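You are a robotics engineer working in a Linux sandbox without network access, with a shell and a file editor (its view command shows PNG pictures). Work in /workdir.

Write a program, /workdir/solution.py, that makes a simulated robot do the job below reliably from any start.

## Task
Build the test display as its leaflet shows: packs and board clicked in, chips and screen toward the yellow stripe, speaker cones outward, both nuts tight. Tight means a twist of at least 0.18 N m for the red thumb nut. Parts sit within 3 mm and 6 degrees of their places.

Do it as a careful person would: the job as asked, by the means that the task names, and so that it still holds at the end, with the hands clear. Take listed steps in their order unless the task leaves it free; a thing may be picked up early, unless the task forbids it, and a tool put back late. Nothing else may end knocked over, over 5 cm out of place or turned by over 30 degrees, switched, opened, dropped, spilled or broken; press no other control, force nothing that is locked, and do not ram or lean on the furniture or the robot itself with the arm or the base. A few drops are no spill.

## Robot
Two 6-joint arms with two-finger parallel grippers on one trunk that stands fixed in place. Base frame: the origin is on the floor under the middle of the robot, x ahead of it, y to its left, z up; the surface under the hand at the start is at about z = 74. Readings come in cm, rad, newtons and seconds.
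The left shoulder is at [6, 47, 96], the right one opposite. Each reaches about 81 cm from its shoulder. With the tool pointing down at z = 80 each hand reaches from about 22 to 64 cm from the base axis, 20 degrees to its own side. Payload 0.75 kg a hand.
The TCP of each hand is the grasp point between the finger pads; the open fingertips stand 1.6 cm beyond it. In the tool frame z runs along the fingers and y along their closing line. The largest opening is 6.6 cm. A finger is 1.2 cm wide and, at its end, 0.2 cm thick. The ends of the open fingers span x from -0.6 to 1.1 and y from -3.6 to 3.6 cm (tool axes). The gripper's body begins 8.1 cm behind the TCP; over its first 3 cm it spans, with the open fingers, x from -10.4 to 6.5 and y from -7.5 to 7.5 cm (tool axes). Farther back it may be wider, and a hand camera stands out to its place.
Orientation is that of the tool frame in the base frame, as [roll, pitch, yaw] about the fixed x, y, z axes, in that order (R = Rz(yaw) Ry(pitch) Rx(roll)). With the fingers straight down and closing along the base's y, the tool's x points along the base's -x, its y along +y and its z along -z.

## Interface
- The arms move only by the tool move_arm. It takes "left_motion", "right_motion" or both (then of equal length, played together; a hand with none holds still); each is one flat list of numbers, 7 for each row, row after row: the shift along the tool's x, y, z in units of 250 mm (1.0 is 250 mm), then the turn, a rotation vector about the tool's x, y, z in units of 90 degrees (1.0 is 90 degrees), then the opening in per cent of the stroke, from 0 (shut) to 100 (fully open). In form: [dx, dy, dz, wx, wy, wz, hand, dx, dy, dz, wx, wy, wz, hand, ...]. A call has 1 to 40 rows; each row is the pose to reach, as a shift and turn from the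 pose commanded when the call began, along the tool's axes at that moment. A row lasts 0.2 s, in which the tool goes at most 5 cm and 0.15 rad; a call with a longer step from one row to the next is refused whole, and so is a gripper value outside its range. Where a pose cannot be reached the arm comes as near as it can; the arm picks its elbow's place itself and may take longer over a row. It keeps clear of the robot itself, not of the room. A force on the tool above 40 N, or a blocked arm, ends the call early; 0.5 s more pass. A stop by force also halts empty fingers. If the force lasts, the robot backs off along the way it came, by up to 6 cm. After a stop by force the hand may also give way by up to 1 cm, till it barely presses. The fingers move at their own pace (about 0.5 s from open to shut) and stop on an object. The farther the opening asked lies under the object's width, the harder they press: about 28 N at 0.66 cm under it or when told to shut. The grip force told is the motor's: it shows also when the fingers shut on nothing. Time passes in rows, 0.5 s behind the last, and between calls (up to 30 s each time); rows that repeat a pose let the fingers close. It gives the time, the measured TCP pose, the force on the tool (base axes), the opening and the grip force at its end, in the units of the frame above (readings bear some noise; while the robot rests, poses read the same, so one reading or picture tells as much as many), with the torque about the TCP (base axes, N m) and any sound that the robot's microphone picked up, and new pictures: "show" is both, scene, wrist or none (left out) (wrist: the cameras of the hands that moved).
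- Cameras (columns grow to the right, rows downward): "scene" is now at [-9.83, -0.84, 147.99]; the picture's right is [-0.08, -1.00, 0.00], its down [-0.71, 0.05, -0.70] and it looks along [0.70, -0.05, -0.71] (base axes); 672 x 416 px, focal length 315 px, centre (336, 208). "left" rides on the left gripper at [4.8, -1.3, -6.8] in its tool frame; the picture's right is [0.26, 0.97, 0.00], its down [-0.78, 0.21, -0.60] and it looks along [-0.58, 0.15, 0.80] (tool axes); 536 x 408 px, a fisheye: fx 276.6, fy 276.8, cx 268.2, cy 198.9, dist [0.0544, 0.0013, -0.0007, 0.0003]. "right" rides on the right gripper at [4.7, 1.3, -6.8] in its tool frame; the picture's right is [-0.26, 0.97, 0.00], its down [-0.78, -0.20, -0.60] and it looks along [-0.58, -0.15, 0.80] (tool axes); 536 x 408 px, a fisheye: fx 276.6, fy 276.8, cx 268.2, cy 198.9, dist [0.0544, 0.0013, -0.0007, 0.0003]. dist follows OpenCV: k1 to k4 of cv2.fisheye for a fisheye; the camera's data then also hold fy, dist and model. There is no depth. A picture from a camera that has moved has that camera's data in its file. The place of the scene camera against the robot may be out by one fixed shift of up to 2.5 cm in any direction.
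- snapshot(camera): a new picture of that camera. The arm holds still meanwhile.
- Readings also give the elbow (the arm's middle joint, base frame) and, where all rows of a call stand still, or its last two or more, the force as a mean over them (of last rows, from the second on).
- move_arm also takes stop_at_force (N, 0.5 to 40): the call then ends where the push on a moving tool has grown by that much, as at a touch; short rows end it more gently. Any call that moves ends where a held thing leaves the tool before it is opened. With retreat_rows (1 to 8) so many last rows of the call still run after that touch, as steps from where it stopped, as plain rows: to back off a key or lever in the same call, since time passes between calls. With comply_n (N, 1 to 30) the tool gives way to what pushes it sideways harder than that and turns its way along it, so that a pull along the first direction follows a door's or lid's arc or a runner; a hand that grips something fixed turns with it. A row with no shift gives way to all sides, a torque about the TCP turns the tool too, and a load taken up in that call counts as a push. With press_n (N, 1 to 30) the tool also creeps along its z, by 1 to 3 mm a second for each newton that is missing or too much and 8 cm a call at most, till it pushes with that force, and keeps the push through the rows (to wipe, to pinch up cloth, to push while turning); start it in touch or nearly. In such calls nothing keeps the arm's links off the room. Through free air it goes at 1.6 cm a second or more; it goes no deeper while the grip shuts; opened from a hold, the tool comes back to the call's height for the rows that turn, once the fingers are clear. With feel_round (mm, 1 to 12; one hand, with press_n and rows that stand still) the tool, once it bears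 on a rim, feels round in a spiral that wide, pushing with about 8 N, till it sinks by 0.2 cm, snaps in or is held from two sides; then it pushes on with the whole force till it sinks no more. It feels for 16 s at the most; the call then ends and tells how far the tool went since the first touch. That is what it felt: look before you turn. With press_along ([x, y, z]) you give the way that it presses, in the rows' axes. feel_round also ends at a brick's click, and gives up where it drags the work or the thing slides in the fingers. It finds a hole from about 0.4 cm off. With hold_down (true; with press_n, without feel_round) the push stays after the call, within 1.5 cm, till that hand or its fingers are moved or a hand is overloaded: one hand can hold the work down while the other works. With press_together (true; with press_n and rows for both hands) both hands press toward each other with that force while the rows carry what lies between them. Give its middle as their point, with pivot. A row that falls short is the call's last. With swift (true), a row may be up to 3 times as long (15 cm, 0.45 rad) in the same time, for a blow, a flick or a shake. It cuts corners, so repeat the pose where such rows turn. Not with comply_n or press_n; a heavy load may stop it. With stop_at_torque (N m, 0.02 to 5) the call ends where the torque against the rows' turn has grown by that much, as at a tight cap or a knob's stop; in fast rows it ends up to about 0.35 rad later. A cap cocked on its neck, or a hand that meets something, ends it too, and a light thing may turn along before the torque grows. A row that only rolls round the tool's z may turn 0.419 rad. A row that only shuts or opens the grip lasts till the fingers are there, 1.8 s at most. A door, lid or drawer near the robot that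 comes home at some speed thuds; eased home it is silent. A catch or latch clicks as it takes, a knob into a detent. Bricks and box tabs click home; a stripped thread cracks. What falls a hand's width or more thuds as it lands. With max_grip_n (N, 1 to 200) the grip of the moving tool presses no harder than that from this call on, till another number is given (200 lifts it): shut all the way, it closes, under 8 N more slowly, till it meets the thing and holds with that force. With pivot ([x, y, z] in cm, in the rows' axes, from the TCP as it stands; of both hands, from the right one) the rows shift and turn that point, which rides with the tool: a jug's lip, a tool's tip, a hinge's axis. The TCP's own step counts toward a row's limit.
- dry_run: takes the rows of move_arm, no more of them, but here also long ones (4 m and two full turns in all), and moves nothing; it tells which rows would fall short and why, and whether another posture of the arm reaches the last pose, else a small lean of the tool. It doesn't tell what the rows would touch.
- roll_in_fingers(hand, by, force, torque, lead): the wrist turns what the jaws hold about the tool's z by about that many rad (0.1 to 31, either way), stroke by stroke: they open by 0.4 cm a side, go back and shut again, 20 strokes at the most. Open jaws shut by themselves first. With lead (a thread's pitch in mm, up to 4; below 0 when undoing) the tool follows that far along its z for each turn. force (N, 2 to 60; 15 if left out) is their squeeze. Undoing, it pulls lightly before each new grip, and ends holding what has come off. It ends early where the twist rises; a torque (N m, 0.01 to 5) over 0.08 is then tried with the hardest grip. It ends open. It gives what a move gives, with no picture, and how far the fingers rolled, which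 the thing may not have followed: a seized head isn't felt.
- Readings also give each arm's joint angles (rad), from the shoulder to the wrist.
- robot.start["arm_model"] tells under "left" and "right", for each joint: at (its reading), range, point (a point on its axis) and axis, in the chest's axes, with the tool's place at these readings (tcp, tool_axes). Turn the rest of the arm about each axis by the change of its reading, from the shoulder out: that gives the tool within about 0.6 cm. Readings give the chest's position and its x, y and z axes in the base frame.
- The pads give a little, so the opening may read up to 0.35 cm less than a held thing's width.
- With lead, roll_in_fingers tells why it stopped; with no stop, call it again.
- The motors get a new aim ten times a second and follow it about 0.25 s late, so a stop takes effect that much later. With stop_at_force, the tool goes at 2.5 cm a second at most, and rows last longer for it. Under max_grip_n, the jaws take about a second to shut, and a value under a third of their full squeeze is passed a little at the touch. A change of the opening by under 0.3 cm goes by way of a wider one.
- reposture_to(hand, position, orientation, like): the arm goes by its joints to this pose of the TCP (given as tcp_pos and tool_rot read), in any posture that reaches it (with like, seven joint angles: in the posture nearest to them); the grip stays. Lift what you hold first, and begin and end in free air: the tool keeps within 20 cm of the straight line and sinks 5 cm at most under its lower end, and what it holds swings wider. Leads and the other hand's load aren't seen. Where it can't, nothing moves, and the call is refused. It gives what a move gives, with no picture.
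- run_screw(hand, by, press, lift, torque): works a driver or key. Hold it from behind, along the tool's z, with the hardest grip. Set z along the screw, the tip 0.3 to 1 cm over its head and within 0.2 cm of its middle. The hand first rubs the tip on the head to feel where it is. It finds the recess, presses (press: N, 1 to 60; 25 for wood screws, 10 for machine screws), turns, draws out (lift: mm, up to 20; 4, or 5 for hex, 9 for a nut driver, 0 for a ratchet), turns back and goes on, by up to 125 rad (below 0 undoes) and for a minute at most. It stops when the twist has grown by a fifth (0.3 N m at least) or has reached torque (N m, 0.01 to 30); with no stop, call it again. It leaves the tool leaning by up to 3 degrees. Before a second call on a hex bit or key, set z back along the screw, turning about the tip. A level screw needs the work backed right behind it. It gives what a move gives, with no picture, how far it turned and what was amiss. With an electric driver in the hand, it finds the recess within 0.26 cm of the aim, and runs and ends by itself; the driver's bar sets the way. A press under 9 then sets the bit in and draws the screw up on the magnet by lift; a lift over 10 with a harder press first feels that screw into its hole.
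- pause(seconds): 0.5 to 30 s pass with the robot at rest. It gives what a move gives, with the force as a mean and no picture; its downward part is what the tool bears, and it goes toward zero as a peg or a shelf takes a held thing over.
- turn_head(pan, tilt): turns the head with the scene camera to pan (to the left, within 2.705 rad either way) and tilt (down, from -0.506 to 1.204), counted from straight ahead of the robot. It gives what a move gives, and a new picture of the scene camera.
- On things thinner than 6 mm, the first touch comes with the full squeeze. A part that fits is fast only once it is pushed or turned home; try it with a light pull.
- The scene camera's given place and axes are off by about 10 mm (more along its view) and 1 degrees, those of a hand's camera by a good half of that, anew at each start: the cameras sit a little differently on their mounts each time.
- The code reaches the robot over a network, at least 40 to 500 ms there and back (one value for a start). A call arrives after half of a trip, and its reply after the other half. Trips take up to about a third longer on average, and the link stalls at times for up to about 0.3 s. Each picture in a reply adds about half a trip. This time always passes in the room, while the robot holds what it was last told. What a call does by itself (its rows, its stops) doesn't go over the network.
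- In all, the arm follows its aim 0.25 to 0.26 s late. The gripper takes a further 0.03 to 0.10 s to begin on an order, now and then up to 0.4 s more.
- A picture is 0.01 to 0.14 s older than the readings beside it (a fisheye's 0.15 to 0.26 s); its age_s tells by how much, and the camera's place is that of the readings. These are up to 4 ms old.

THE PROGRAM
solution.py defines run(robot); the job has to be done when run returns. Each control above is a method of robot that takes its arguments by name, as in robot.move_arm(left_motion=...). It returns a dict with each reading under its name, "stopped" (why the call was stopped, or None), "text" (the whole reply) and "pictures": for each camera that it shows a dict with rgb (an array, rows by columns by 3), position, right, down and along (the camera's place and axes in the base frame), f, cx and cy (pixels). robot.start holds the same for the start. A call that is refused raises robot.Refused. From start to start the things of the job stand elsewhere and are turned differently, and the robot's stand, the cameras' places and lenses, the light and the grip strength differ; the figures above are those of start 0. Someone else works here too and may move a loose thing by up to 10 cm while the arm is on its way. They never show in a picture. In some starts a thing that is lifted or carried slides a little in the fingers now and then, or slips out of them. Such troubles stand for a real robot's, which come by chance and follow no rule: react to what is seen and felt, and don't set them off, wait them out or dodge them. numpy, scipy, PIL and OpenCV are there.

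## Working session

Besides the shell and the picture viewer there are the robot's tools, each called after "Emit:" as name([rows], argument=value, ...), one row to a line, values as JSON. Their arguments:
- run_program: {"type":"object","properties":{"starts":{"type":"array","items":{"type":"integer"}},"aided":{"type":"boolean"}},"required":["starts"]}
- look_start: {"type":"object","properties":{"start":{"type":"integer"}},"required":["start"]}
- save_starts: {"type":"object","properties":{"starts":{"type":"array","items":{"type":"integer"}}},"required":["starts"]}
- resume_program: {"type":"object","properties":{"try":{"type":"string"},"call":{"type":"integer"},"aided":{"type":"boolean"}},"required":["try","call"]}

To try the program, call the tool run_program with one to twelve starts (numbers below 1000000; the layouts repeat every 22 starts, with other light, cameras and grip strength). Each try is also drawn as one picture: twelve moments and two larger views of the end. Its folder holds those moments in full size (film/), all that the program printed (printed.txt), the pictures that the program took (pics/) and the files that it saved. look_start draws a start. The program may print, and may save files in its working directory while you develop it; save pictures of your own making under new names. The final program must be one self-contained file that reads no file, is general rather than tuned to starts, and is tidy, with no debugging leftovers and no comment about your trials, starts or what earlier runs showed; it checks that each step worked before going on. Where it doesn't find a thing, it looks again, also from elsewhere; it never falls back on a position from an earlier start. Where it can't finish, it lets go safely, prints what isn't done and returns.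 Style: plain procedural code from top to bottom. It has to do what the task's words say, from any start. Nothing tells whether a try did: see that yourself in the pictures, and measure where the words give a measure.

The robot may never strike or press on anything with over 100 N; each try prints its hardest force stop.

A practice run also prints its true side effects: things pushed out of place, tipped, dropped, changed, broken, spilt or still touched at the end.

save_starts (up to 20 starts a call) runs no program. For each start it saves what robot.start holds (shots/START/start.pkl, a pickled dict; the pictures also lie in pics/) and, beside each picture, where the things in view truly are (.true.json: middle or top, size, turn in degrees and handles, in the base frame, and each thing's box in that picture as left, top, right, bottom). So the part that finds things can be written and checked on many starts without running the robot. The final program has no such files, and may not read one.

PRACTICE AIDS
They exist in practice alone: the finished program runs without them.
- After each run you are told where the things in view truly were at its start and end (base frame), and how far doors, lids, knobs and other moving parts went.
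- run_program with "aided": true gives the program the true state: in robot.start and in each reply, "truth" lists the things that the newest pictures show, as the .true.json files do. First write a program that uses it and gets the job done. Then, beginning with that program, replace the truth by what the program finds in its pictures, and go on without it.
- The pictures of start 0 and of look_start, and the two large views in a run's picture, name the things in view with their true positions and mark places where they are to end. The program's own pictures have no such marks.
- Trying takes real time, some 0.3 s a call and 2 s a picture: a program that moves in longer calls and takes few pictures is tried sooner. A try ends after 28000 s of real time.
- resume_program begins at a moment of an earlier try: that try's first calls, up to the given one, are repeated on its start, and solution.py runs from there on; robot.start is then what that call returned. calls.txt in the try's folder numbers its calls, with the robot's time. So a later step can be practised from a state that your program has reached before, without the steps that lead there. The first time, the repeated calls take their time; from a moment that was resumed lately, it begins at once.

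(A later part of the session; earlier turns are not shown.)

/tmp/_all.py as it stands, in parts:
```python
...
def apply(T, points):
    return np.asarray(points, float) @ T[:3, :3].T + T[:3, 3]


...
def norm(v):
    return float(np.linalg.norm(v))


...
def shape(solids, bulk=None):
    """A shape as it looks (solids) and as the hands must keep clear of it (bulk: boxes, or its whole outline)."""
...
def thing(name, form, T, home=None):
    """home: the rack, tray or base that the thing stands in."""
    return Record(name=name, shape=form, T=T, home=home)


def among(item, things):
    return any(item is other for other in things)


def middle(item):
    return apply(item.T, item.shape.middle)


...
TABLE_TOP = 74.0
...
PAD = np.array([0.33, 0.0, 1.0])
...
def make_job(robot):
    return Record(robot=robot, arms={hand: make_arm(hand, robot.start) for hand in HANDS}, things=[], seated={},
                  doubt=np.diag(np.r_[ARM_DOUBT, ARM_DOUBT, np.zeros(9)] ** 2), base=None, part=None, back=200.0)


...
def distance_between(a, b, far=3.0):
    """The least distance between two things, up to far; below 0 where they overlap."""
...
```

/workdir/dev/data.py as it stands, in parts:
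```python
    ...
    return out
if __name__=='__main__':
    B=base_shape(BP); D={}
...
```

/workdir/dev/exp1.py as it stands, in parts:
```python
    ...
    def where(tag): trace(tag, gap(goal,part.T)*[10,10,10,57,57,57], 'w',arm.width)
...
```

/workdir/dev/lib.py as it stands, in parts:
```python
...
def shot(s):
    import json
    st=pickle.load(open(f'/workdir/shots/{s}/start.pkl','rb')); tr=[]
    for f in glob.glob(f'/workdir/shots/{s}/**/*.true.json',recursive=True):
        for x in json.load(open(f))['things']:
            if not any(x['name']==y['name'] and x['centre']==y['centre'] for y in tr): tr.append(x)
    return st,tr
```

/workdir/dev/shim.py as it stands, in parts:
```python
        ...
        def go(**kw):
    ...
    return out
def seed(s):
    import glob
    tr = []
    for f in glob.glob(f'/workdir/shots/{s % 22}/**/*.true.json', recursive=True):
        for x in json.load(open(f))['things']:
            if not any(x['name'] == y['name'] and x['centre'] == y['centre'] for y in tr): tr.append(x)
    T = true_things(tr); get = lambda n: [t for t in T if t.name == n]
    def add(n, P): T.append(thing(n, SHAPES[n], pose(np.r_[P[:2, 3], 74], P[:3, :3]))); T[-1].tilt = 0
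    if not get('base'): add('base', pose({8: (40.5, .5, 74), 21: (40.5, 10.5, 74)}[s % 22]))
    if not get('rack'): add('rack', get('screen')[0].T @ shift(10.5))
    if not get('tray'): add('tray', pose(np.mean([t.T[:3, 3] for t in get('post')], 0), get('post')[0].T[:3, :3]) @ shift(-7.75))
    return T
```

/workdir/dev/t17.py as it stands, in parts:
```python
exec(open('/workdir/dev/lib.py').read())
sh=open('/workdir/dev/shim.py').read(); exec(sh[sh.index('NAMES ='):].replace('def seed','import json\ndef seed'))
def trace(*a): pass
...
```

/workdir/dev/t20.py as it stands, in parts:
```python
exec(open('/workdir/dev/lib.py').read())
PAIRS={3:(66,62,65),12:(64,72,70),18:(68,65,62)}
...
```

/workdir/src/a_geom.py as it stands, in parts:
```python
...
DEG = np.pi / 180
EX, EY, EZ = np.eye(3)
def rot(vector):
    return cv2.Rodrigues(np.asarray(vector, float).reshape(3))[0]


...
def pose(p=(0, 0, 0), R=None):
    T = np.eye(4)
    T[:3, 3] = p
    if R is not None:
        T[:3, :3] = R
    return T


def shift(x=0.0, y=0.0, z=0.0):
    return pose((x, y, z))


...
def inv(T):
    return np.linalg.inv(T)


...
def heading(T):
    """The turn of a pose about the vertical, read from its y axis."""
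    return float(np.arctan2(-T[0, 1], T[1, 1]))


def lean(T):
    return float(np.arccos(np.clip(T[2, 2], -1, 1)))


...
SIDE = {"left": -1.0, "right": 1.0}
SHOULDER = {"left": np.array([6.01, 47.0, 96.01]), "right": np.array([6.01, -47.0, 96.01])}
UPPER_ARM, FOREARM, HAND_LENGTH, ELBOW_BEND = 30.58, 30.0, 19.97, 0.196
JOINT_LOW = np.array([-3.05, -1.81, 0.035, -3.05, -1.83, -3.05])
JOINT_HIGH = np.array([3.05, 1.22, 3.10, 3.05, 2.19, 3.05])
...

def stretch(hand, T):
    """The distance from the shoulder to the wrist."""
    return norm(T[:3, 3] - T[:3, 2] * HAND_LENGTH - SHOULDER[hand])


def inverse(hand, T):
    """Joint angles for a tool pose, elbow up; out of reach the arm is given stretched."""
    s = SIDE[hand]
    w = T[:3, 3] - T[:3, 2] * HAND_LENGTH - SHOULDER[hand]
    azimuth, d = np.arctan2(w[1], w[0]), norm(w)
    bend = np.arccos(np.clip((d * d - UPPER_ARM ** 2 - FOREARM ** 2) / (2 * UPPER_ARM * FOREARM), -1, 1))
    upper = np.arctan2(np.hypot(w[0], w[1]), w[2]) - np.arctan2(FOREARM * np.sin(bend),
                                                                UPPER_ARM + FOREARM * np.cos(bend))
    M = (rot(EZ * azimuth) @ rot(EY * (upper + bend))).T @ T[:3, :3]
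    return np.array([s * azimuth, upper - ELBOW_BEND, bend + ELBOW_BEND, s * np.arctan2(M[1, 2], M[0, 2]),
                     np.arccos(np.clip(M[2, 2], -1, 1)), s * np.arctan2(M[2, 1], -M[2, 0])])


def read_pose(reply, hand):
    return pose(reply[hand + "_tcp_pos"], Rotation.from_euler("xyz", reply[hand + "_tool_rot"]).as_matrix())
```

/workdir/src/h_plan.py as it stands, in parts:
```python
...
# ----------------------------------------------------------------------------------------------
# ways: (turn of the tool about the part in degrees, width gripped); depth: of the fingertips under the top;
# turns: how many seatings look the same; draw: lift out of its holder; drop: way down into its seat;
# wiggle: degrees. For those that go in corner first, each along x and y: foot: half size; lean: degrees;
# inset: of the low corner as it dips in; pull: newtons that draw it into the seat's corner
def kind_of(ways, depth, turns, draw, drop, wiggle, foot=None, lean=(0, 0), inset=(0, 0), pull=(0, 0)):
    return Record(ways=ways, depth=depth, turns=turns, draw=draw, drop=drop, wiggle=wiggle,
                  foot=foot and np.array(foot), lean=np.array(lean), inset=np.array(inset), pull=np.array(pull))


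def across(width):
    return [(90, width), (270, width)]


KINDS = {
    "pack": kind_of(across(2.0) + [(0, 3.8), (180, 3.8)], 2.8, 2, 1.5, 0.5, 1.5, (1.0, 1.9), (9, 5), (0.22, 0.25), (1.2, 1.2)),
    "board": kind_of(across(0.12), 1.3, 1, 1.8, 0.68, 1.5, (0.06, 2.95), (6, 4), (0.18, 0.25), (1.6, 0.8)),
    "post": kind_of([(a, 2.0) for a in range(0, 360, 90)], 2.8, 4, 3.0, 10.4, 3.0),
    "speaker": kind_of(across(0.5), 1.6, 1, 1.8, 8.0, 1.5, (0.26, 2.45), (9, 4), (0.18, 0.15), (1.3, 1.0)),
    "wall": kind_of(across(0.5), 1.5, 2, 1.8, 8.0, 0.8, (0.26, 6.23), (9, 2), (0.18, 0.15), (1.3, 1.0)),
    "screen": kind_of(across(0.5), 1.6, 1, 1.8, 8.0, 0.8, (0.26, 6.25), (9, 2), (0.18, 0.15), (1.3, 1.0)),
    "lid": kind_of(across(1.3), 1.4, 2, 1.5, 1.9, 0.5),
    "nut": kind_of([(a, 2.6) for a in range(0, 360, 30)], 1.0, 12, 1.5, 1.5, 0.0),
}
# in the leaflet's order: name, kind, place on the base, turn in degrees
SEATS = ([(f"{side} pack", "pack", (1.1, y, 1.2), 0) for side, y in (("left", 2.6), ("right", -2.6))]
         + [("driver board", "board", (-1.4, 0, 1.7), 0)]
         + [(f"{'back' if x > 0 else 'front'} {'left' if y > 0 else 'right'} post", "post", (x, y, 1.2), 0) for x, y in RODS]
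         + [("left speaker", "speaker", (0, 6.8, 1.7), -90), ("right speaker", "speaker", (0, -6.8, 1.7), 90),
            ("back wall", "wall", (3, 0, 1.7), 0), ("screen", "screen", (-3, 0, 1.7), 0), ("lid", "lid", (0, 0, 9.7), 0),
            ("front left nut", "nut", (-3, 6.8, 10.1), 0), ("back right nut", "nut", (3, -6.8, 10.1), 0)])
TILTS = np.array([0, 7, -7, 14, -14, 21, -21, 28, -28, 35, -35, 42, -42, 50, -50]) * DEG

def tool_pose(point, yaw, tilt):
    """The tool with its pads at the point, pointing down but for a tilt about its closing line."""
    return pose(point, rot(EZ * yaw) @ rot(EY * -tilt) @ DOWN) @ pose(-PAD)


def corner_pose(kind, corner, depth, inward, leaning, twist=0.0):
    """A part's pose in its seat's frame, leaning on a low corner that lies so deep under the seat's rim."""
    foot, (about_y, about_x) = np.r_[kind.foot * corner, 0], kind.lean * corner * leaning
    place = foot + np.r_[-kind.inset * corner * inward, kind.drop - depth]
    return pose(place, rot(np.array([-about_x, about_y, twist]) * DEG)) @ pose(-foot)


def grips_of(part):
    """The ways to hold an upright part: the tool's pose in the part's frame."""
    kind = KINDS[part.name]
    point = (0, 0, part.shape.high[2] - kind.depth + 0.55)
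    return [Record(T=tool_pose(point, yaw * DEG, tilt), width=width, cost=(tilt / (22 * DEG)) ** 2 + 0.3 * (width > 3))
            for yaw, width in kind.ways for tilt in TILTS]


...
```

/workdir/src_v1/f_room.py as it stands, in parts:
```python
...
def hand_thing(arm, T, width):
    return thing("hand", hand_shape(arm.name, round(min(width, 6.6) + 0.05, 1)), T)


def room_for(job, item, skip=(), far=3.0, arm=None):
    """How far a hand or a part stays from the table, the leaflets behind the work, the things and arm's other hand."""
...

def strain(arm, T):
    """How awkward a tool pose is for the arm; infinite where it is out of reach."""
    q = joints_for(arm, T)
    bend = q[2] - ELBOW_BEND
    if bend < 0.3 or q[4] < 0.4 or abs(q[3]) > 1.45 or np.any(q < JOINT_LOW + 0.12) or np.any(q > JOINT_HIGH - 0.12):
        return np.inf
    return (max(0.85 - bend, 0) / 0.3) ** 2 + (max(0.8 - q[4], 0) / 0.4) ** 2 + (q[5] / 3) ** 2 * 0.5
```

```bash
cd /workdir && python3 - <<'E'
import re
s=open('src/a_geom.py').read()
a=s.index('def stretch('); b=s.index('def read_pose')
s=s[:a]+'''def inverse(hand, T):
    """Joint angles for a tool pose or a stack of them, elbow up; out of reach the arm is given stretched."""
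    s = SIDE[hand]
    x, y, z = (T[..., :3, 3] - T[..., :3, 2] * HAND_LENGTH - SHOULDER[hand]).T
    azimuth = np.arctan2(y, x)
    bend = np.arccos(np.clip((x * x + y * y + z * z - UPPER_ARM ** 2 - FOREARM ** 2) / (2 * UPPER_ARM * FOREARM), -1, 1))
    upper = np.arctan2(np.hypot(x, y), z) - np.arctan2(FOREARM * np.sin(bend), UPPER_ARM + FOREARM * np.cos(bend))
    M = Rotation.from_euler("ZY", np.array([azimuth, upper + bend]).T).inv().as_matrix() @ T[..., :3, :3]
    return np.array([s * azimuth, upper - ELBOW_BEND, bend + ELBOW_BEND, s * np.arctan2(M[..., 1, 2], M[..., 0, 2]),
                     np.arccos(np.clip(M[..., 2, 2], -1, 1)), s * np.arctan2(M[..., 2, 1], -M[..., 2, 0])]).T


'''+s[b:]
open('src/a_geom.py','w').write(s)

s=open('src/f_room.py').read()
a=s.index('def strain(')
s=s[:a]+'''def strain(arm, T):
    """How awkward a tool pose, or each of a stack, is for the arm; infinite where it is out of reach."""
    q = inverse(arm.name, pose(-arm.errors[6:9]) @ T) - arm.errors[:6]
    bend, roll, pitch, spin = q[..., 2] - ELBOW_BEND, q[..., 3], q[..., 4], q[..., 5]
    beyond = (bend < 0.3) | (pitch < 0.4) | (np.abs(roll) > 1.45) | ((q < JOINT_LOW + 0.12) | (q > JOINT_HIGH - 0.12)).any(-1)
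    cost = (np.maximum(0.85 - bend, 0) / 0.3) ** 2 + (np.maximum(0.8 - pitch, 0) / 0.4) ** 2 + (spin / 3) ** 2 * 0.5
    return np.where(beyond, np.inf, cost)
'''
open('src/f_room.py','w').write(s)

s=open('src/h_plan.py').read()
a=s.index('# ways: (turn of the tool'); b=s.index('# in the leaflet')
s=s[:a]+'''# ways: (turn of the tool about the part in degrees, width gripped); depth: of the fingertips under the top;
# asides: how far from the middle it may be held; turns: how many seatings look the same; draw: lift out of
# its holder; drop: way down into its seat; wiggle: degrees. For those that go in corner first, each along x
# and y: foot: half size; lean: degrees; inset: of the low corner as it dips in; pull: newtons that draw it
# into the seat's corner
def kind_of(ways, depth, asides, turns, draw, drop, wiggle, foot=None, lean=(0, 0), inset=(0, 0), pull=(0, 0)):
    return Record(ways=ways, depth=depth, asides=asides, turns=turns, draw=draw, drop=drop, wiggle=wiggle,
                  foot=foot and np.array(foot), lean=np.array(lean), inset=np.array(inset), pull=np.array(pull))


def across(width):
    return [(90, width), (270, width)]


KINDS = {
    "pack": kind_of(across(2.0) + [(0, 3.8), (180, 3.8)], 2.8, [0], 2, 2.0, 0.5, 1.5, (1.0, 1.9), (9, 5), (0.22, 0.25), (1.2, 1.2)),
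    "board": kind_of(across(0.12), 1.3, [0], 1, 2.2, 0.68, 1.5, (0.06, 2.95), (6, 4), (0.18, 0.25), (1.6, 0.8)),
    "post": kind_of([(a, 2.0) for a in range(0, 360, 90)], 2.8, [0], 4, 3.2, 10.4, 3.0),
    "speaker": kind_of(across(0.5), 1.6, [0, 0.9, -0.9], 1, 2.2, 8.0, 1.5, (0.26, 2.45), (9, 4), (0.18, 0.15), (1.3, 1.0)),
    "wall": kind_of(across(0.5), 1.5, [0, 2, -2], 2, 2.2, 8.0, 0.8, (0.26, 6.23), (9, 2), (0.18, 0.15), (1.3, 1.0)),
    "screen": kind_of(across(0.5), 1.6, [0, 2, -2], 1, 2.2, 8.0, 0.8, (0.26, 6.25), (9, 2), (0.18, 0.15), (1.3, 1.0)),
    "lid": kind_of(across(1.3), 1.4, [0, 1.2, -1.2, 2.4, -2.4], 2, 2.0, 1.9, 0.5),
    "nut": kind_of([(a, 2.6) for a in range(0, 360, 20)], 1.1, [0], 12, 2.0, 1.5, 0.0),
}
'''+s[b:]
a=s.index('TILTS = '); b=s.index('def tool_pose')
s=s[:a]+'''TILTS = np.array([0, 7, -7, 14, -14, 21, -21, 28, -28, 35, -35, 42, -42, 50, -50, 58, -58, 75, -75, 90, -90])
HOP = 4.0  # the cost of setting a part down and taking it anew


'''+s[b:]
a=s.index('def grips_of')
s=s[:a]+'''def hover_pose(kind, corner):
    return shift(z=kind.drop + 0.5) if kind.foot is None else corner_pose(kind, corner, -0.5, 1, 1)


def corner_for(arm, seat):
    """The seat's corner that lies toward the arm's shoulder."""
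    return np.where((SHOULDER[arm.name] - seat[:3, 3]) @ seat[:3, :2] > 0, 1.0, -1.0)


def grips_of(part):
    """The ways to hold a part: the tool's pose in the part's frame, and as it is before the jaws turn the part square."""
    kind, grips = KINDS[part.name], []
    twists = (0, 8, -8, 16, -16, 24, -24) if part.name == "lid" else (0,)
    for (yaw, width), tilt, aside, twist in itertools.product(kind.ways, TILTS, kind.asides, twists):
        point = (0, aside, part.shape.high[2] - kind.depth + 0.55)
        if abs(tilt) <= 50 or part.name == "pack":
            grips.append(Record(T=tool_pose(point, yaw * DEG, tilt * DEG), width=width, tilt=tilt,
                                loose=tool_pose(point, (yaw + twist) * DEG, tilt * DEG),
                                cost=0.3 * (width > 3) + abs(aside) / 1.5 + (twist / 10) ** 2))
    return grips


def stop_at(job, T, rise, seat=False, cost=0.0, short=0.0):
    """A place for a part: rise is its way up from there, short how far above it the hand lets go."""
    return Record(place=inv(job.base.T) @ T, rise=rise, seat=seat, cost=cost, short=short)


def seats_at(job, name, point, yaw):
    kind = KINDS[name]
    shorts = (0, 0.6, 1.2) if kind.drop > 5 and kind.foot is not None else (0,)
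    turns = np.arange(kind.turns if name != "nut" else 1) * 2 * np.pi / kind.turns
    return [stop_at(job, job.base.T @ pose(point, rot(EZ * (yaw * DEG + a))), kind.drop + 1, True, short * 3, short)
            for a in turns for short in shorts]


def stations_for(job, part, label):
    """Where a part can wait for another grip: a speaker in the other one's seat, what stands well on the bare table."""
    if part.name == "speaker":
        return [stop for other, name, point, yaw in SEATS if name == "speaker" and other != label and other not in job.seated
                for stop in seats_at(job, name, point, yaw) + seats_at(job, name, point, yaw + 180) if not stop.short]
    if part.name not in ("pack", "post", "nut"):
        return []
    turns = [rot(EZ * yaw * DEG) for yaw in range(0, 360 // KINDS[part.name].turns, 15)]
    if lean(part.T) > 55 * DEG:
        turns += [rot(EZ * yaw * DEG) @ rot(EY * np.pi / 2) for yaw in range(0, 360, 20) if part.name == "pack"]
    stops = []
    for spot, R in itertools.product(job.spots, turns):
        height = -((part.shape.outline - part.shape.middle) @ R[2]).min()
        T = pose(np.r_[spot[:2], TABLE_TOP + height], R) @ pose(-part.shape.middle)
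        if room_for(job, thing(part.name, part.shape, shift(z=1.2) @ T), [part], 1.5) > 1.1:
            stops.append(stop_at(job, T, 2.0))
    return stops


def effort(job, arm, part, stop, tools):
    """How awkward each of the tool's poses on the part is at a stop."""
    T = job.base.T @ stop.place
    poses = [shift(z=stop.short) @ T, shift(z=stop.rise) @ T]
    if stop.seat:
        poses.append(shift(z=1.5) @ T @ hover_pose(KINDS[part.name], corner_for(arm, T)))
    slope = np.arccos(np.clip(-(T @ tools)[:, 2, 2], -1, 1)) / DEG
    askew = np.abs((T @ tools)[:, 2, 1]) > 0.6
    ease = (6 if part.name == "nut" else 25) if stop.seat else 40
    return np.max([strain(arm, P @ tools) for P in poses], 0) + np.where(askew, np.inf, (slope / ease) ** 2)


def cheapest_route(table, tolls, goals):
    """The best chain of (from, grip, to) from stop 0 to one of the last stops, in three moves at the most."""
    spent, chains, best = np.r_[0, np.full(len(table) - 1, np.inf)], [[]] * len(table), (np.inf, None)
    for hop in range(3):
        taking = spent[:, None] + table
        putting = taking.min(0) + tolls + table
        grips, sources = putting.argmin(1), taking.argmin(0)
        spent, chains = putting.min(1) + HOP, [chains[sources[g]] + [(sources[g], g, k)] for k, g in enumerate(grips)]
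        last = len(table) - goals + spent[-goals:].argmin()
        best = min(best, (spent[last], chains[last]), key=lambda b: b[0])
        spent[0] = spent[-goals:] = np.inf
    return best


def plan(job, part, label, seats):
    """The first move of the easiest way to bring a part to one of the seats, or None."""
    kind, grips = KINDS[part.name], grips_of(part)
    start = stop_at(job, part.T, kind.drop + 2.5 if part.home is job.base else kind.draw)
    stops = [start] + stations_for(job, part, label) + seats
    options = list(itertools.product(job.arms.values(), grips))
    table = np.array([np.concatenate([effort(job, arm, part, stop, np.array([g.loose if stop is start else g.T for g in grips]))
                                      for arm in job.arms.values()]) + stop.cost for stop in stops])
    tolls, checked = np.array([grip.cost for _, grip in options]), set()
    while True:
        cost, route = cheapest_route(table, tolls, len(seats))
        if route is None:
            return None
        fresh = {(k, g) for source, g, target in route for k in (source, target)} - checked
        if not fresh:
            arm, grip = options[route[0][1]]
            trace("plan", label, cost, [(options[g][0].name, int(options[g][1].tilt), options[g][1].width, round(options[g][1].cost, 1), stops[k].short) for _, g, k in route])
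            return Record(part=part, arm=arm, grip=grip, start=start, goal=stops[route[0][2]], last=len(route) == 1, cost=cost)
        for k, g in fresh:
            arm, grip = options[g]
            T = shift(z=stops[k].short) @ job.base.T @ stops[k].place @ (grip.T if k else grip.loose)
            room = room_for(job, hand_thing(arm, T, grip.width + (0.4 if stops[k].seat else 1.0)), [part], 1.0)
            table[k, g] += np.inf if room < 0.08 else (max(0.7 - room, 0) / 0.25) ** 2
        checked |= fresh
'''
open('src/h_plan.py','w').write(s)
E
cat > dev/t21.py <<'E'
exec(open('/workdir/dev/lib.py').read())
sh=open('/workdir/dev/shim.py').read(); exec(sh[sh.index('NAMES ='):].replace('def seed','import json\ndef seed'))
LOG=[]
def trace(*a): LOG.append(a)
def fake_job(s,sign=1):
    st,tr=shot(s); job=make_job(Record(start=st)); job.things=seed(s); get=lambda n:[t for t in job.things if t.name==n]
    job.base=get('base')[0]; job.back=job.base.T[0,3]+22
    for t in job.things:
        if t.tilt>10:
            m=middle(t); t.T=pose(m,t.T[:3,:3]@rot(EY*t.tilt*DEG*sign))@pose(-t.shape.middle)
            alt=thing(t.name,t.shape,pose(m,rot(EZ*heading(t.T))@rot(-EY*t.tilt*DEG*sign))@pose(-t.shape.middle))
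            if t.name=='pack' and t.tilt<60 and alt.T[0,2]>t.T[0,2]: t.T=alt.T
    b=job.base.T[:3,3]; job.spots=[np.array([b[0]-9.8,b[1]+y,74]) for y in(-8,-4,0,4,8)]
    return job
if __name__=='__main__':
  for a in sys.argv[1:]:
    s=abs(int(a)); job=fake_job(s,-1 if a[0]=='-' else 1); t0=time.time(); out=[]
    todo=list(SEATS); todo[7],todo[8]=todo[8],todo[7]
    for label,name,point,yaw in todo:
        seats=seats_at(job,name,point,yaw); c=[]
        for t in job.things:
            if t.name==name and not among(t,job.seated.values()):
                LOG.clear(); m=plan(job,t,label,seats)
                if m: c.append((m.cost,LOG[-1][3],t))
        if c:
            cost,route,t=min(c,key=lambda x:x[0]); out.append('%s %.0f '%(name[:4],cost-4)+'>'.join('%s%d%s%s%s'%(h[0].upper(),ti,'w' if w>3 else '','+%.1f'%gc if gc>.3 else '','s%.1f'%sh if sh else '') for h,ti,w,gc,sh in route))
        else:
            out.append(name+' NONE!!'); t=[t for t in job.things if t.name==name and not among(t,job.seated.values())][0]
        t.T=job.base.T@seats[0].place; job.seated[label]=t
    print(a,'|'.join(out),'%.0fs'%(time.time()-t0),flush=True)
E
(python3 dev/t21.py 0 1 2 3 -3 4 5 -5 6 7 -7 8 -8 9 10 > /tmp/a.txt 2>&1 &  python3 dev/t21.py 11 12 -12 13 -13 14 15 -15 16 17 18 -18 19 20 21 > /tmp/b.txt 2>&1; wait); cat /tmp/a.txt /tmp/b.txt
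```

```text
0 pack 1 L-21|pack 4 R0>L0|boar 0 L0|post 4 R0>L0|post 3 R28|post 4 R7>L0|post 2 R21|spea 0 L7|spea 0 L0|wall 2 L0s0.6|scre 0 L0|lid 1 L-14|nut 5 L0|nut 14 R-7>L0 4s
1 pack 1 R21|pack 1 R0|boar 1 L7|post 4 R0>L7|post 0 R7|post 2 R28|post 0 R0|spea 8 L35+0.6|spea 0 L0|wall 2 L-21|scre 1 L7|lid 3 R35|nut 14 R-14|nut 4 R0 6s
2 pack 1 R21|pack 1 R0|boar 1 L7|post 4 R0>L7|post 0 R7|post 2 R28|post 0 R14|spea 8 L35+0.6|spea 0 L0|wall 2 L-21|scre 1 L7|lid 5 L35+1.4|nut 14 R-14|nut 4 R0 6s
3 pack 0 R0|pack NONE!!|boar 6 L-28|post 1 R14|post 0 R0|post 0 R7|post 0 R0|spea 8 L21>R7|spea 4 L21|wall 6 L-42|scre 5 L28|lid 1 R14|nut 4 R0|nut 4 R0 2s
-3 pack 0 R0|pack NONE!!|boar 6 L-28|post 1 R14|post 0 R0|post 0 R7|post 0 R0|spea 8 L21>R7|spea 4 L21|wall 6 L-42|scre 5 L28|lid 1 R14|nut 4 R0|nut 4 R0 2s
4 pack 5 R7w>L0|pack 5 R14w>L14|boar 1 L0|post 4 R7>L7|post 3 R28|post 4 R14>L0|post 1 R21|spea 5 L28s0.6|spea 0 L0|wall 2 L-21|scre 1 L7|lid 9 L-42+4.2|nut 13 R-7>L0|nut 14 R-14 5s
5 pack 1 R-14|pack 5 R0w>R0|boar 1 L7|post 4 R0>L7|post 0 R7|post 2 R28|post 0 R0|spea 8 L35+0.6|spea 0 L0|wall 2 L-21|scre 1 L7|lid 5 L35+1.4|nut 14 R-14>L0|nut 7 R0 5s
-5 pack 1 R-14|pack 5 R0w>R0|boar 1 L7|post 4 R0>L7|post 0 R7|post 2 R28|post 0 R0|spea 8 L35+0.6|spea 0 L0|wall 2 L-21|scre 1 L7|lid 5 L35+1.4|nut 14 R-14>L0|nut 8 R0 5s
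6 pack 3 R28|pack 5 R14w>L7|boar 0 L0|post 4 R7>L0|post 1 R21|post 5 R35|post 1 R14|spea 2 L14|spea 0 L0|wall 2 L-14|scre 0 L0|lid 2 L21|nut 12 R-7>L0|nut 8 R-7 5s
7 pack 5 R0w>L0|pack 17 R-90w>L50w>R0|boar 1 L7|post 4 R0>L7|post 0 R7|post 2 R28|post 0 R0|spea 8 L35+0.6|spea 0 L0|wall 2 L-21|scre 1 L7|lid 3 R-28|nut 14 R-14|nut 4 R0 7s
-7 pack 5 R0w>L0|pack NONE!!|boar 1 L7|post 4 R0>L7|post 0 R7|post 2 R28|post 0 R0|spea 8 L35+0.6|spea 0 L0|wall 2 L-21|scre 1 L7|lid 3 R-28|nut 14 R-14|nut 4 R0 6s
8 pack 1 R-14|pack 5 R0w>R0|boar 1 L7|post 4 R0>L7|post 0 R7|post 2 R28|post 0 R7|spea 8 L35+0.6|spea 0 L0|wall 2 L-21|scre 1 L7|lid 4 L21+2.2|nut 14 R-14|nut 9 R7 5s
-8 pack 1 R-14|pack 5 R0w>R0|boar 1 L7|post 4 R0>L7|post 0 R7|post 2 R28|post 0 R7|spea 8 L35+0.6|spea 0 L0|wall 2 L-21|scre 1 L7|lid 4 L21+2.2|nut 14 R-14|nut NONE!! 5s
9 pack 0 R0|pack 4 R0w>R0|boar 1 L7|post 1 R21|post 0 R0|post 0 R7|post 0 R0|spea 5 L0>R14|spea 0 L0|wall 3 L-21|scre 2 L14|lid 2 R21+0.6|nut 5 R0|nut 4 R0 2s
10 pack 1 R-14|pack 1 R0|boar 4 L-21|post 4 R35|post 1 R14|post 2 R28|post 0 R7|spea 15 L14>R35+0.6|spea 2 L14|wall 6 L-42|scre 4 L28|lid 9 R-42+4.2|nut 13 R-14|nut 4 R0 5s
11 pack 0 R0|pack 0 R0|boar 1 L7|post 1 R21|post 0 R0|post 0 R14|post 0 R0|spea 5 L0>R14|spea 0 L0|wall 3 L-21|scre 2 L14|lid 2 R21|nut 4 R0|nut 4 R0 1s
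12 pack 0 R7|pack 11 R58w>R0|boar 0 L0|post 2 R28|post 0 R0|post 1 R21|post 0 R0|spea 5 L21|spea 0 L0|wall 2 L-14|scre 0 L0|lid 1 L21|nut 10 R7|nut NONE!! 4s
-12 pack 0 R7|pack NONE!!|boar 0 L0|post 2 R28|post 0 R0|post 1 R21|post 0 R0|spea 5 L21|spea 0 L0|wall 2 L-14|scre 0 L0|lid 1 L21|nut 10 R7|nut NONE!! 4s
13 pack 0 R0|pack 11 R-58w>R0|boar 1 L7|post 1 R21|post 0 R0|post 0 R7|post 0 R0|spea 5 L0>R14|spea 0 L0|wall 3 L-21|scre 1 L14|lid 1 R21|nut 4 R0|nut 4 R0 2s
-13 pack 0 R0|pack NONE!!|boar 1 L7|post 1 R21|post 0 R0|post 0 R7|post 0 R0|spea 5 L0>R14|spea 0 L0|wall 3 L-21|scre 1 L14|lid 1 R21|nut 4 R0|nut 4 R0 2s
14 pack 1 R21|pack 5 R28w>L0|boar 0 L0|post 4 R0>L0|post 0 R14|post 3 R35|post 0 R0|spea 1 L14|spea 0 L0|wall 2 L0s0.6|scre 0 L0|lid 2 L21|nut 12 R-7>L0|nut 5 R0 6s
15 pack 1 R-14|pack NONE!!|boar 1 L7|post 4 R0>L7|post 0 R7|post 2 R28|post 0 R0|spea 8 L35+0.6|spea 0 L0|wall 2 L-21|scre 1 L7|lid 5 L35+1.6|nut 14 R-14|nut 4 R0 7s
-15 pack 1 R-14|pack NONE!!|boar 1 L7|post 4 R0>L7|post 0 R7|post 2 R28|post 0 R0|spea 8 L35+0.6|spea 0 L0|wall 2 L-21|scre 1 L7|lid 5 L35+1.6|nut 14 R-14|nut 4 R0 6s
16 pack 0 R7|pack 4 R0w>R0|boar 11 L-35|post 2 R28|post 0 R0|post 1 R14|post 0 R0|spea 12 L35+0.6>R14|speaker NONE!!|wall 10 L-42+1.3s0.6|scre 5 R28+1.3|lid 3 R28|nut 6 R0|nut 4 R0 2s
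17 pack 5 R21w>R0|pack 7 R58w>R0|boar 5 R-21|post 1 R14|post 0 R0|post 0 R7|post 1 R14|spea 5 R-28+0.6|spea 4 L21|wall 6 L-42|scre 2 R21|lid 1 R14|nut 4 R0|nut 4 R0 2s
18 pack 0 R0|pack 14 R75w>R0|boar 2 R14|post 0 R0|post 0 R0|post 0 R0|post 0 R0|spea 2 R14|spea 8 R-35s1.2|wall 6 L-42|scre 1 R7|lid 0 R0|nut 4 R0|nut 5 R0 2s
-18 pack 1 R0|pack 13 R75w>R0|boar 2 R14|post 0 R0|post 0 R0|post 0 R0|post 0 R0|spea 2 R14|spea 8 R-35s1.2|wall 6 L-42|scre 1 R7|lid 0 R0|nut 4 R0|nut 5 R0 2s
19 pack 5 R0w>L0|pack 5 R0w>R0|boar 1 L7|post 4 R0>L7|post 0 R7|post 2 R28|post 0 R7|spea 8 L35+0.6|spea 0 L0|wall 2 L-21|scre 1 L7|lid 4 L21+2.2|nut 14 R-14|nut 4 R0 7s
20 pack 0 R7|pack 0 R0|boar 2 L14|post 2 R28|post 0 R0|post 1 R14|post 0 R0|spea 8 L14>R14|spea 1 L-7|wall 4 L-28|scre 3 L14|lid 3 R28|nut 7 R0|nut 4 R0 2s
21 pack 4 R0>L0|pack 4 R0w>L0|boar 0 L0|post 2 L-21|post 3 R28|post 4 R0>L0|post 1 R21|spea 0 L7|spea 0 L0|wall 2 L0s0.6|scre 0 L0|lid 1 L14|nut 5 L0|nut 14 R-7>L0 5s
```

```bash
cd /workdir && python3 - <<'E'
s=open('src/h_plan.py').read()
a=s.index('def grips_of'); b=s.index('def stop_at')
s=s[:a]+'''def grips_of(part):
    """The ways to hold a part: the tool's pose in the part's frame, and as it is before the jaws turn the part square."""
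    kind, tipped, grips = KINDS[part.name], lean(part.T) > 12 * DEG, []
    twists = (0, 8, -8, 16, -16, 24, -24) if part.name == "lid" else (0,)
    shifts = [(0, aside, 0) for aside in kind.asides] + TIPPED_GRIPS.get(part.name, []) * int(tipped)
    for (yaw, width), tilt, off, twist in itertools.product(kind.ways, TILTS, shifts, twists):
        point = np.array([0, 0, part.shape.high[2] - kind.depth + 0.55]) + off
        if abs(tilt) <= 50 or tipped:
            grips.append(Record(T=tool_pose(point, yaw * DEG, tilt * DEG), width=width, tilt=tilt, odd=off[2] != 0,
                                loose=tool_pose(point, (yaw + twist) * DEG, tilt * DEG),
                                cost=0.3 * (width > 3) + norm(off) / 1.5 + (twist / 10) ** 2))
    return grips


'''+s[b:]
s=s.replace("HOP = 4.0","TIPPED_GRIPS = {\"pack\": [(0, 0, 1.0), (0, 0, 1.6), (0, 0, -1.4), (0, 0, -3.2)], \"nut\": [(0, 0, 0.3)]}\nHOP = 4.0")
s=s.replace('''        return [stop for other, name, point, yaw in SEATS if name == "speaker" and other != label and other not in job.seated
                for stop in seats_at(job, name, point, yaw) + seats_at(job, name, point, yaw + 180) if not stop.short]''',
'''        return [stop for other, name, point, yaw in SEATS if name == "speaker" and other not in job.seated
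                for flip in (180, 0)[:1 + (other != label)] for stop in seats_at(job, name, point, yaw + flip)]''')
s=s.replace('a speaker in the other one\'s seat','a speaker in a free pair of slots')
s=s.replace('ease = (6 if','ease = (2.5 if')
s=s.replace('''def effort(job, arm, part, stop, tools):
    """How awkward each of the tool's poses on the part is at a stop."""
    T = job.base.T @ stop.place
''','''def effort(job, arm, part, stop, grips, first):
    """How awkward each grip is for the arm at a stop."""
    T, tools = job.base.T @ stop.place, np.array([grip.loose if first else grip.T for grip in grips])
''').replace('''    askew = np.abs((T @ tools)[:, 2, 1]) > 0.6
''','''    askew = (np.abs((T @ tools)[:, 2, 1]) > 0.6) | (np.array([grip.odd for grip in grips]) & stop.seat)
''').replace('''[effort(job, arm, part, stop, np.array([g.loose if stop is start else g.T for g in grips]))
                                      for arm in job.arms.values()]) + stop.cost for stop in stops])''','''[effort(job, arm, part, stop, grips, stop is start) for arm in job.arms.values()])
                      + stop.cost for stop in stops])''')
open('src/h_plan.py','w').write(s)
E
(python3 dev/t21.py 1 3 -3 -5 7 -7 -8 12  > /tmp/a.txt 2>&1 &  python3 dev/t21.py -12 -13 15 -15 16 17 18 > /tmp/b.txt 2>&1; wait); cat /tmp/a.txt /tmp/b.txt | sed 's/|boar.*post [0-9]* [RL0-9>-]*|spea/|..spea/'
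```

```text
1 pack 1 R21|pack 1 R0|..spea 8 L35+0.6|spea 0 L0|wall 2 L-21|scre 1 L7|lid 3 R35|nut 14 R-14>L0|nut 4 R0 4s
3 pack 0 R0|pack NONE!!|..spea 8 L21>R7|spea 4 L21|wall 6 L-42|scre 5 L28|lid 1 R14|nut 4 R0|nut 4 R0 2s
-3 pack 0 R0|pack NONE!!|..spea 8 L21>R7|spea 4 L21|wall 6 L-42|scre 5 L28|lid 1 R14|nut 4 R0|nut 4 R0 2s
-5 pack 1 R-14|pack 5 R0w>R0|..spea 8 L35+0.6|spea 0 L0|wall 2 L-21|scre 1 L7|lid 5 L35+1.4|nut 14 R-14>L0|nut 8 R0 6s
7 pack 5 R0w>L0|pack 17 R-90w>L50w>R0|..spea 8 L35+0.6|spea 0 L0|wall 2 L-21|scre 1 L7|lid 3 R-28|nut 15 R-14>L0|nut 3 R0 7s
-7 pack 5 R0w>L0|pack NONE!!|..spea 8 L35+0.6|spea 0 L0|wall 2 L-21|scre 1 L7|lid 3 R-28|nut 15 R-14>L0|nut 3 R0 5s
-8 pack 1 R-14|pack 5 R0w>R0|..spea 8 L35+0.6|spea 0 L0|wall 2 L-21|scre 1 L7|lid 4 L21+2.2|nut 14 R-14>L0|nut NONE!! 6s
12 pack 0 R7|pack 11 R58w>R0|..spea 5 L21|spea 0 L0|wall 2 L-14|scre 0 L0|lid 1 L21|nut 13 R21>L0|nut 4 R0 4s
-12 pack 0 R7|pack 12 R-58w+1.4>R0|..spea 5 L21|spea 0 L0|wall 2 L-14|scre 0 L0|lid 1 L21|nut 13 R-7>L0|nut NONE!! 7s
-13 pack 0 R0|pack 11 R58w+1.2>R0|..spea 5 L0>R14|spea 0 L0|wall 3 L-21|scre 1 L14|lid 1 R21|nut 4 R0|nut 4 R0 2s
15 pack 1 R-14|pack NONE!!|..spea 8 L35+0.6|spea 0 L0|wall 2 L-21|scre 1 L7|lid 5 L35+1.6|nut 14 R-14>L0|nut 4 R0 5s
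-15 pack 1 R-14|pack NONE!!|..spea 8 L35+0.6|spea 0 L0|wall 2 L-21|scre 1 L7|lid 5 L35+1.6|nut 14 R-14>L0|nut 4 R0 4s
16 pack 0 R7|pack 4 R0w>R0|..spea 12 L35+0.6>R14|speaker NONE!!|wall 10 L-42+1.3s0.6|scre 5 R28+1.3|lid 3 R28|nut 6 R0|nut 4 R0 1s
17 pack 5 R21w>R0|pack 7 R58w>R0|..spea 5 R-28+0.6|spea 4 L21|wall 6 L-42|scre 2 R21|lid 1 R14|nut 4 R0|nut 4 R0 2s
18 pack 0 R0|pack 10 R75w+1.0>R0|..spea 2 R14|spea 8 R-35s1.2|wall 6 L-42|scre 1 R7|lid 0 R0|nut 4 R0|nut 5 R0 2s
```

```bash
cd /workdir && cat > dev/t22.py <<'E'
__name__='x'; exec(open('/workdir/dev/t21.py').read())
for a,name in ((3,'pack'),(-3,'pack'),(15,'pack'),(-15,'pack'),(-7,'pack'),(-8,'nut'),(-12,'nut')):
    job=fake_job(abs(a),np.sign(a)); part=[t for t in job.things if t.name==name and t.tilt>10][0]
    job.things=[t for t in job.things if t is part or t.name not in (('pack',) if name=='pack' else ('pack','post'))]
    print(a,name,middle(part),'axis',part.T[:3,2],[(t.name,t.T[:2,3]) for t in job.things if t.name in('nut','tray')])
    grips=grips_of(part); st=stop_at(job,part.T,2); arm=job.arms['right']; e=effort(job,arm,part,st,grips,True); out=[]
    for g,c in zip(grips,e):
        if c<2.5:
            h=hand_thing(arm,part.T@g.T,g.width+1); d=min((distance_between(h,t),t.name) for t in job.things if t is not part)
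            out.append((round(min(d[0],room_for(job,h,[part])),2),d[1],round(float(c),1),int(g.tilt),round(float(apply(g.T,PAD)[2]),1),g.width))
    print('   ',sorted(out,reverse=True)[:6])
job=fake_job(16); print([(t.name,t.T[:2,3],heading(t.T)/DEG) for t in job.things if t.name in('speaker','rack')])
E
python3 dev/t22.py | sed 's/np.float64//g; s/array//g'
```

```text
3 pack [ 36.5 -22.7  75.6] axis [-0.99 -0.1   0.  ] [('nut', ([ 36.1, -26.1])), ('nut', ([ 36.3, -33.1])), ('tray', ([ 45.7, -29.3]))]
    [((-0.09), 'nut', 0.5, 90, 5.9, 3.8), ((-0.15), 'nut', 0.1, -90, 5.9, 3.8), (-0.28, 'nut', 0.1, -90, 5.3, 3.8), (-0.29, 'nut', 0.5, 90, 5.3, 3.8), ((-0.4), 'base', 0.5, 90, 4.3, 3.8), (-0.43, 'nut', 1.2, -75, 4.3, 3.8)]
-3 pack [ 36.5 -22.7  75.6] axis [0.99 0.1  0.  ] [('nut', ([ 36.1, -26.1])), ('nut', ([ 36.3, -33.1])), ('tray', ([ 45.7, -29.3]))]
    [(-0.25, 'nut', 0.5, -90, 1.1, 3.8), (-0.25, 'nut', 0.1, 90, 1.1, 3.8), ((-0.52), 'base', 0.6, -75, 5.3, 3.8), ((-0.56), 'base', 1.4, -50, 1.1, 3.8), ((-0.78), 'base', 0.6, -75, 4.3, 3.8), ((-0.78), 'base', 0.1, 75, 4.3, 3.8)]
15 pack [ 43.3 -19.7  75.6] axis [-0.59  0.81  0.  ] [('nut', ([ 31. , -17.1])), ('nut', ([ 31.1, -24.1])), ('tray', ([ 40.58, -20.62]))]
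    [((-0.03), 'post', 0.9, -58, 5.9, 3.8), ((-0.12), 'base', 0.7, 58, 5.9, 3.8), (-0.33, 'post', 0.7, 58, 5.3, 3.8), ((-0.43), 'post', 0.9, -58, 5.3, 3.8), ((-0.48), 'post', 0.3, -75, 5.9, 3.8), (-0.63, 'post', 0.2, 75, 5.9, 3.8)]
-15 pack [ 43.3 -19.7  75.6] axis [ 0.59 -0.81  0.  ] [('nut', ([ 31. , -17.1])), ('nut', ([ 31.1, -24.1])), ('tray', ([ 40.58, -20.62]))]
    [((-0.09), 'post', 0.3, -75, 5.3, 3.8), ((-0.39), 'post', 0.2, 75, 5.3, 3.8), ((-0.48), 'post', 0.3, -75, 4.3, 3.8), ((-0.62), 'post', 0.1, 90, 5.9, 3.8), ((-0.67), 'post', 0.1, -90, 5.9, 3.8), ((-0.69), 'post', 0.3, -75, 5.9, 3.8)]
-7 pack [ 32.1 -24.9  75.6] axis [0.79 0.62 0.  ] [('nut', ([ 29.2, -19.5])), ('nut', ([ 34.4, -16.2])), ('tray', ([ 39.5, -20. ]))]
    [(0.44, 'tray', 0.3, 90, 1.1, 3.8), (0.44, 'tray', 0.2, 90, 4.3, 3.8), (0.44, 'tray', 0.2, 90, 2.9, 3.8), (0.34, 'tray', 0.1, 75, 2.9, 3.8), (0.34, 'tray', 0.1, 75, 1.1, 3.8), ((0.31), 'tray', 0.1, 90, 5.3, 3.8)]
-8 nut [ 46.8 -19.   75.6] axis [-0.42 -0.24  0.87] [('nut', ([ 47.11, -18.82])), ('nut', ([ 38.5, -21.8])), ('tray', ([ 48.1, -18.5]))]
    [((0.42), 'tray', 0.2, -42, 1.3, 2.6), ((0.42), 'tray', 0.1, -35, 1.3, 2.6), ((0.4), 'tray', 0.1, -28, 1.3, 2.6), ((0.38), 'tray', 0.6, -50, 1.3, 2.6), (0.37, 'tray', 0.6, -50, 1.3, 2.6), ((0.37), 'tray', 0.1, -21, 1.3, 2.6)]
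-12 nut [ 29.4 -26.   75.1] axis [ 0.58 -0.49  0.66] [('nut', ([ 31.9, -15.1])), ('nut', ([ 28.97, -25.64])), ('tray', ([ 41.03, -19.37]))]
    [((0.31), 'tray', 0.9, 35, 1.3, 2.6), ((0.29), 'tray', 1.4, -35, 1.3, 2.6), ((0.27), 'tray', 0.6, 28, 1.3, 2.6), (0.26, 'tray', 0.6, -50, 1.3, 2.6), (0.26, 'tray', 0.5, 50, 1.3, 2.6), ((0.25), 'tray', 0.6, 21, 1.3, 2.6)]
[('speaker', ([52.18, 16.18]), 4.0), ('speaker', ([52.78,  7.98]), 4.0), ('rack', ([48.97, 11.83]), 4.0)]
```

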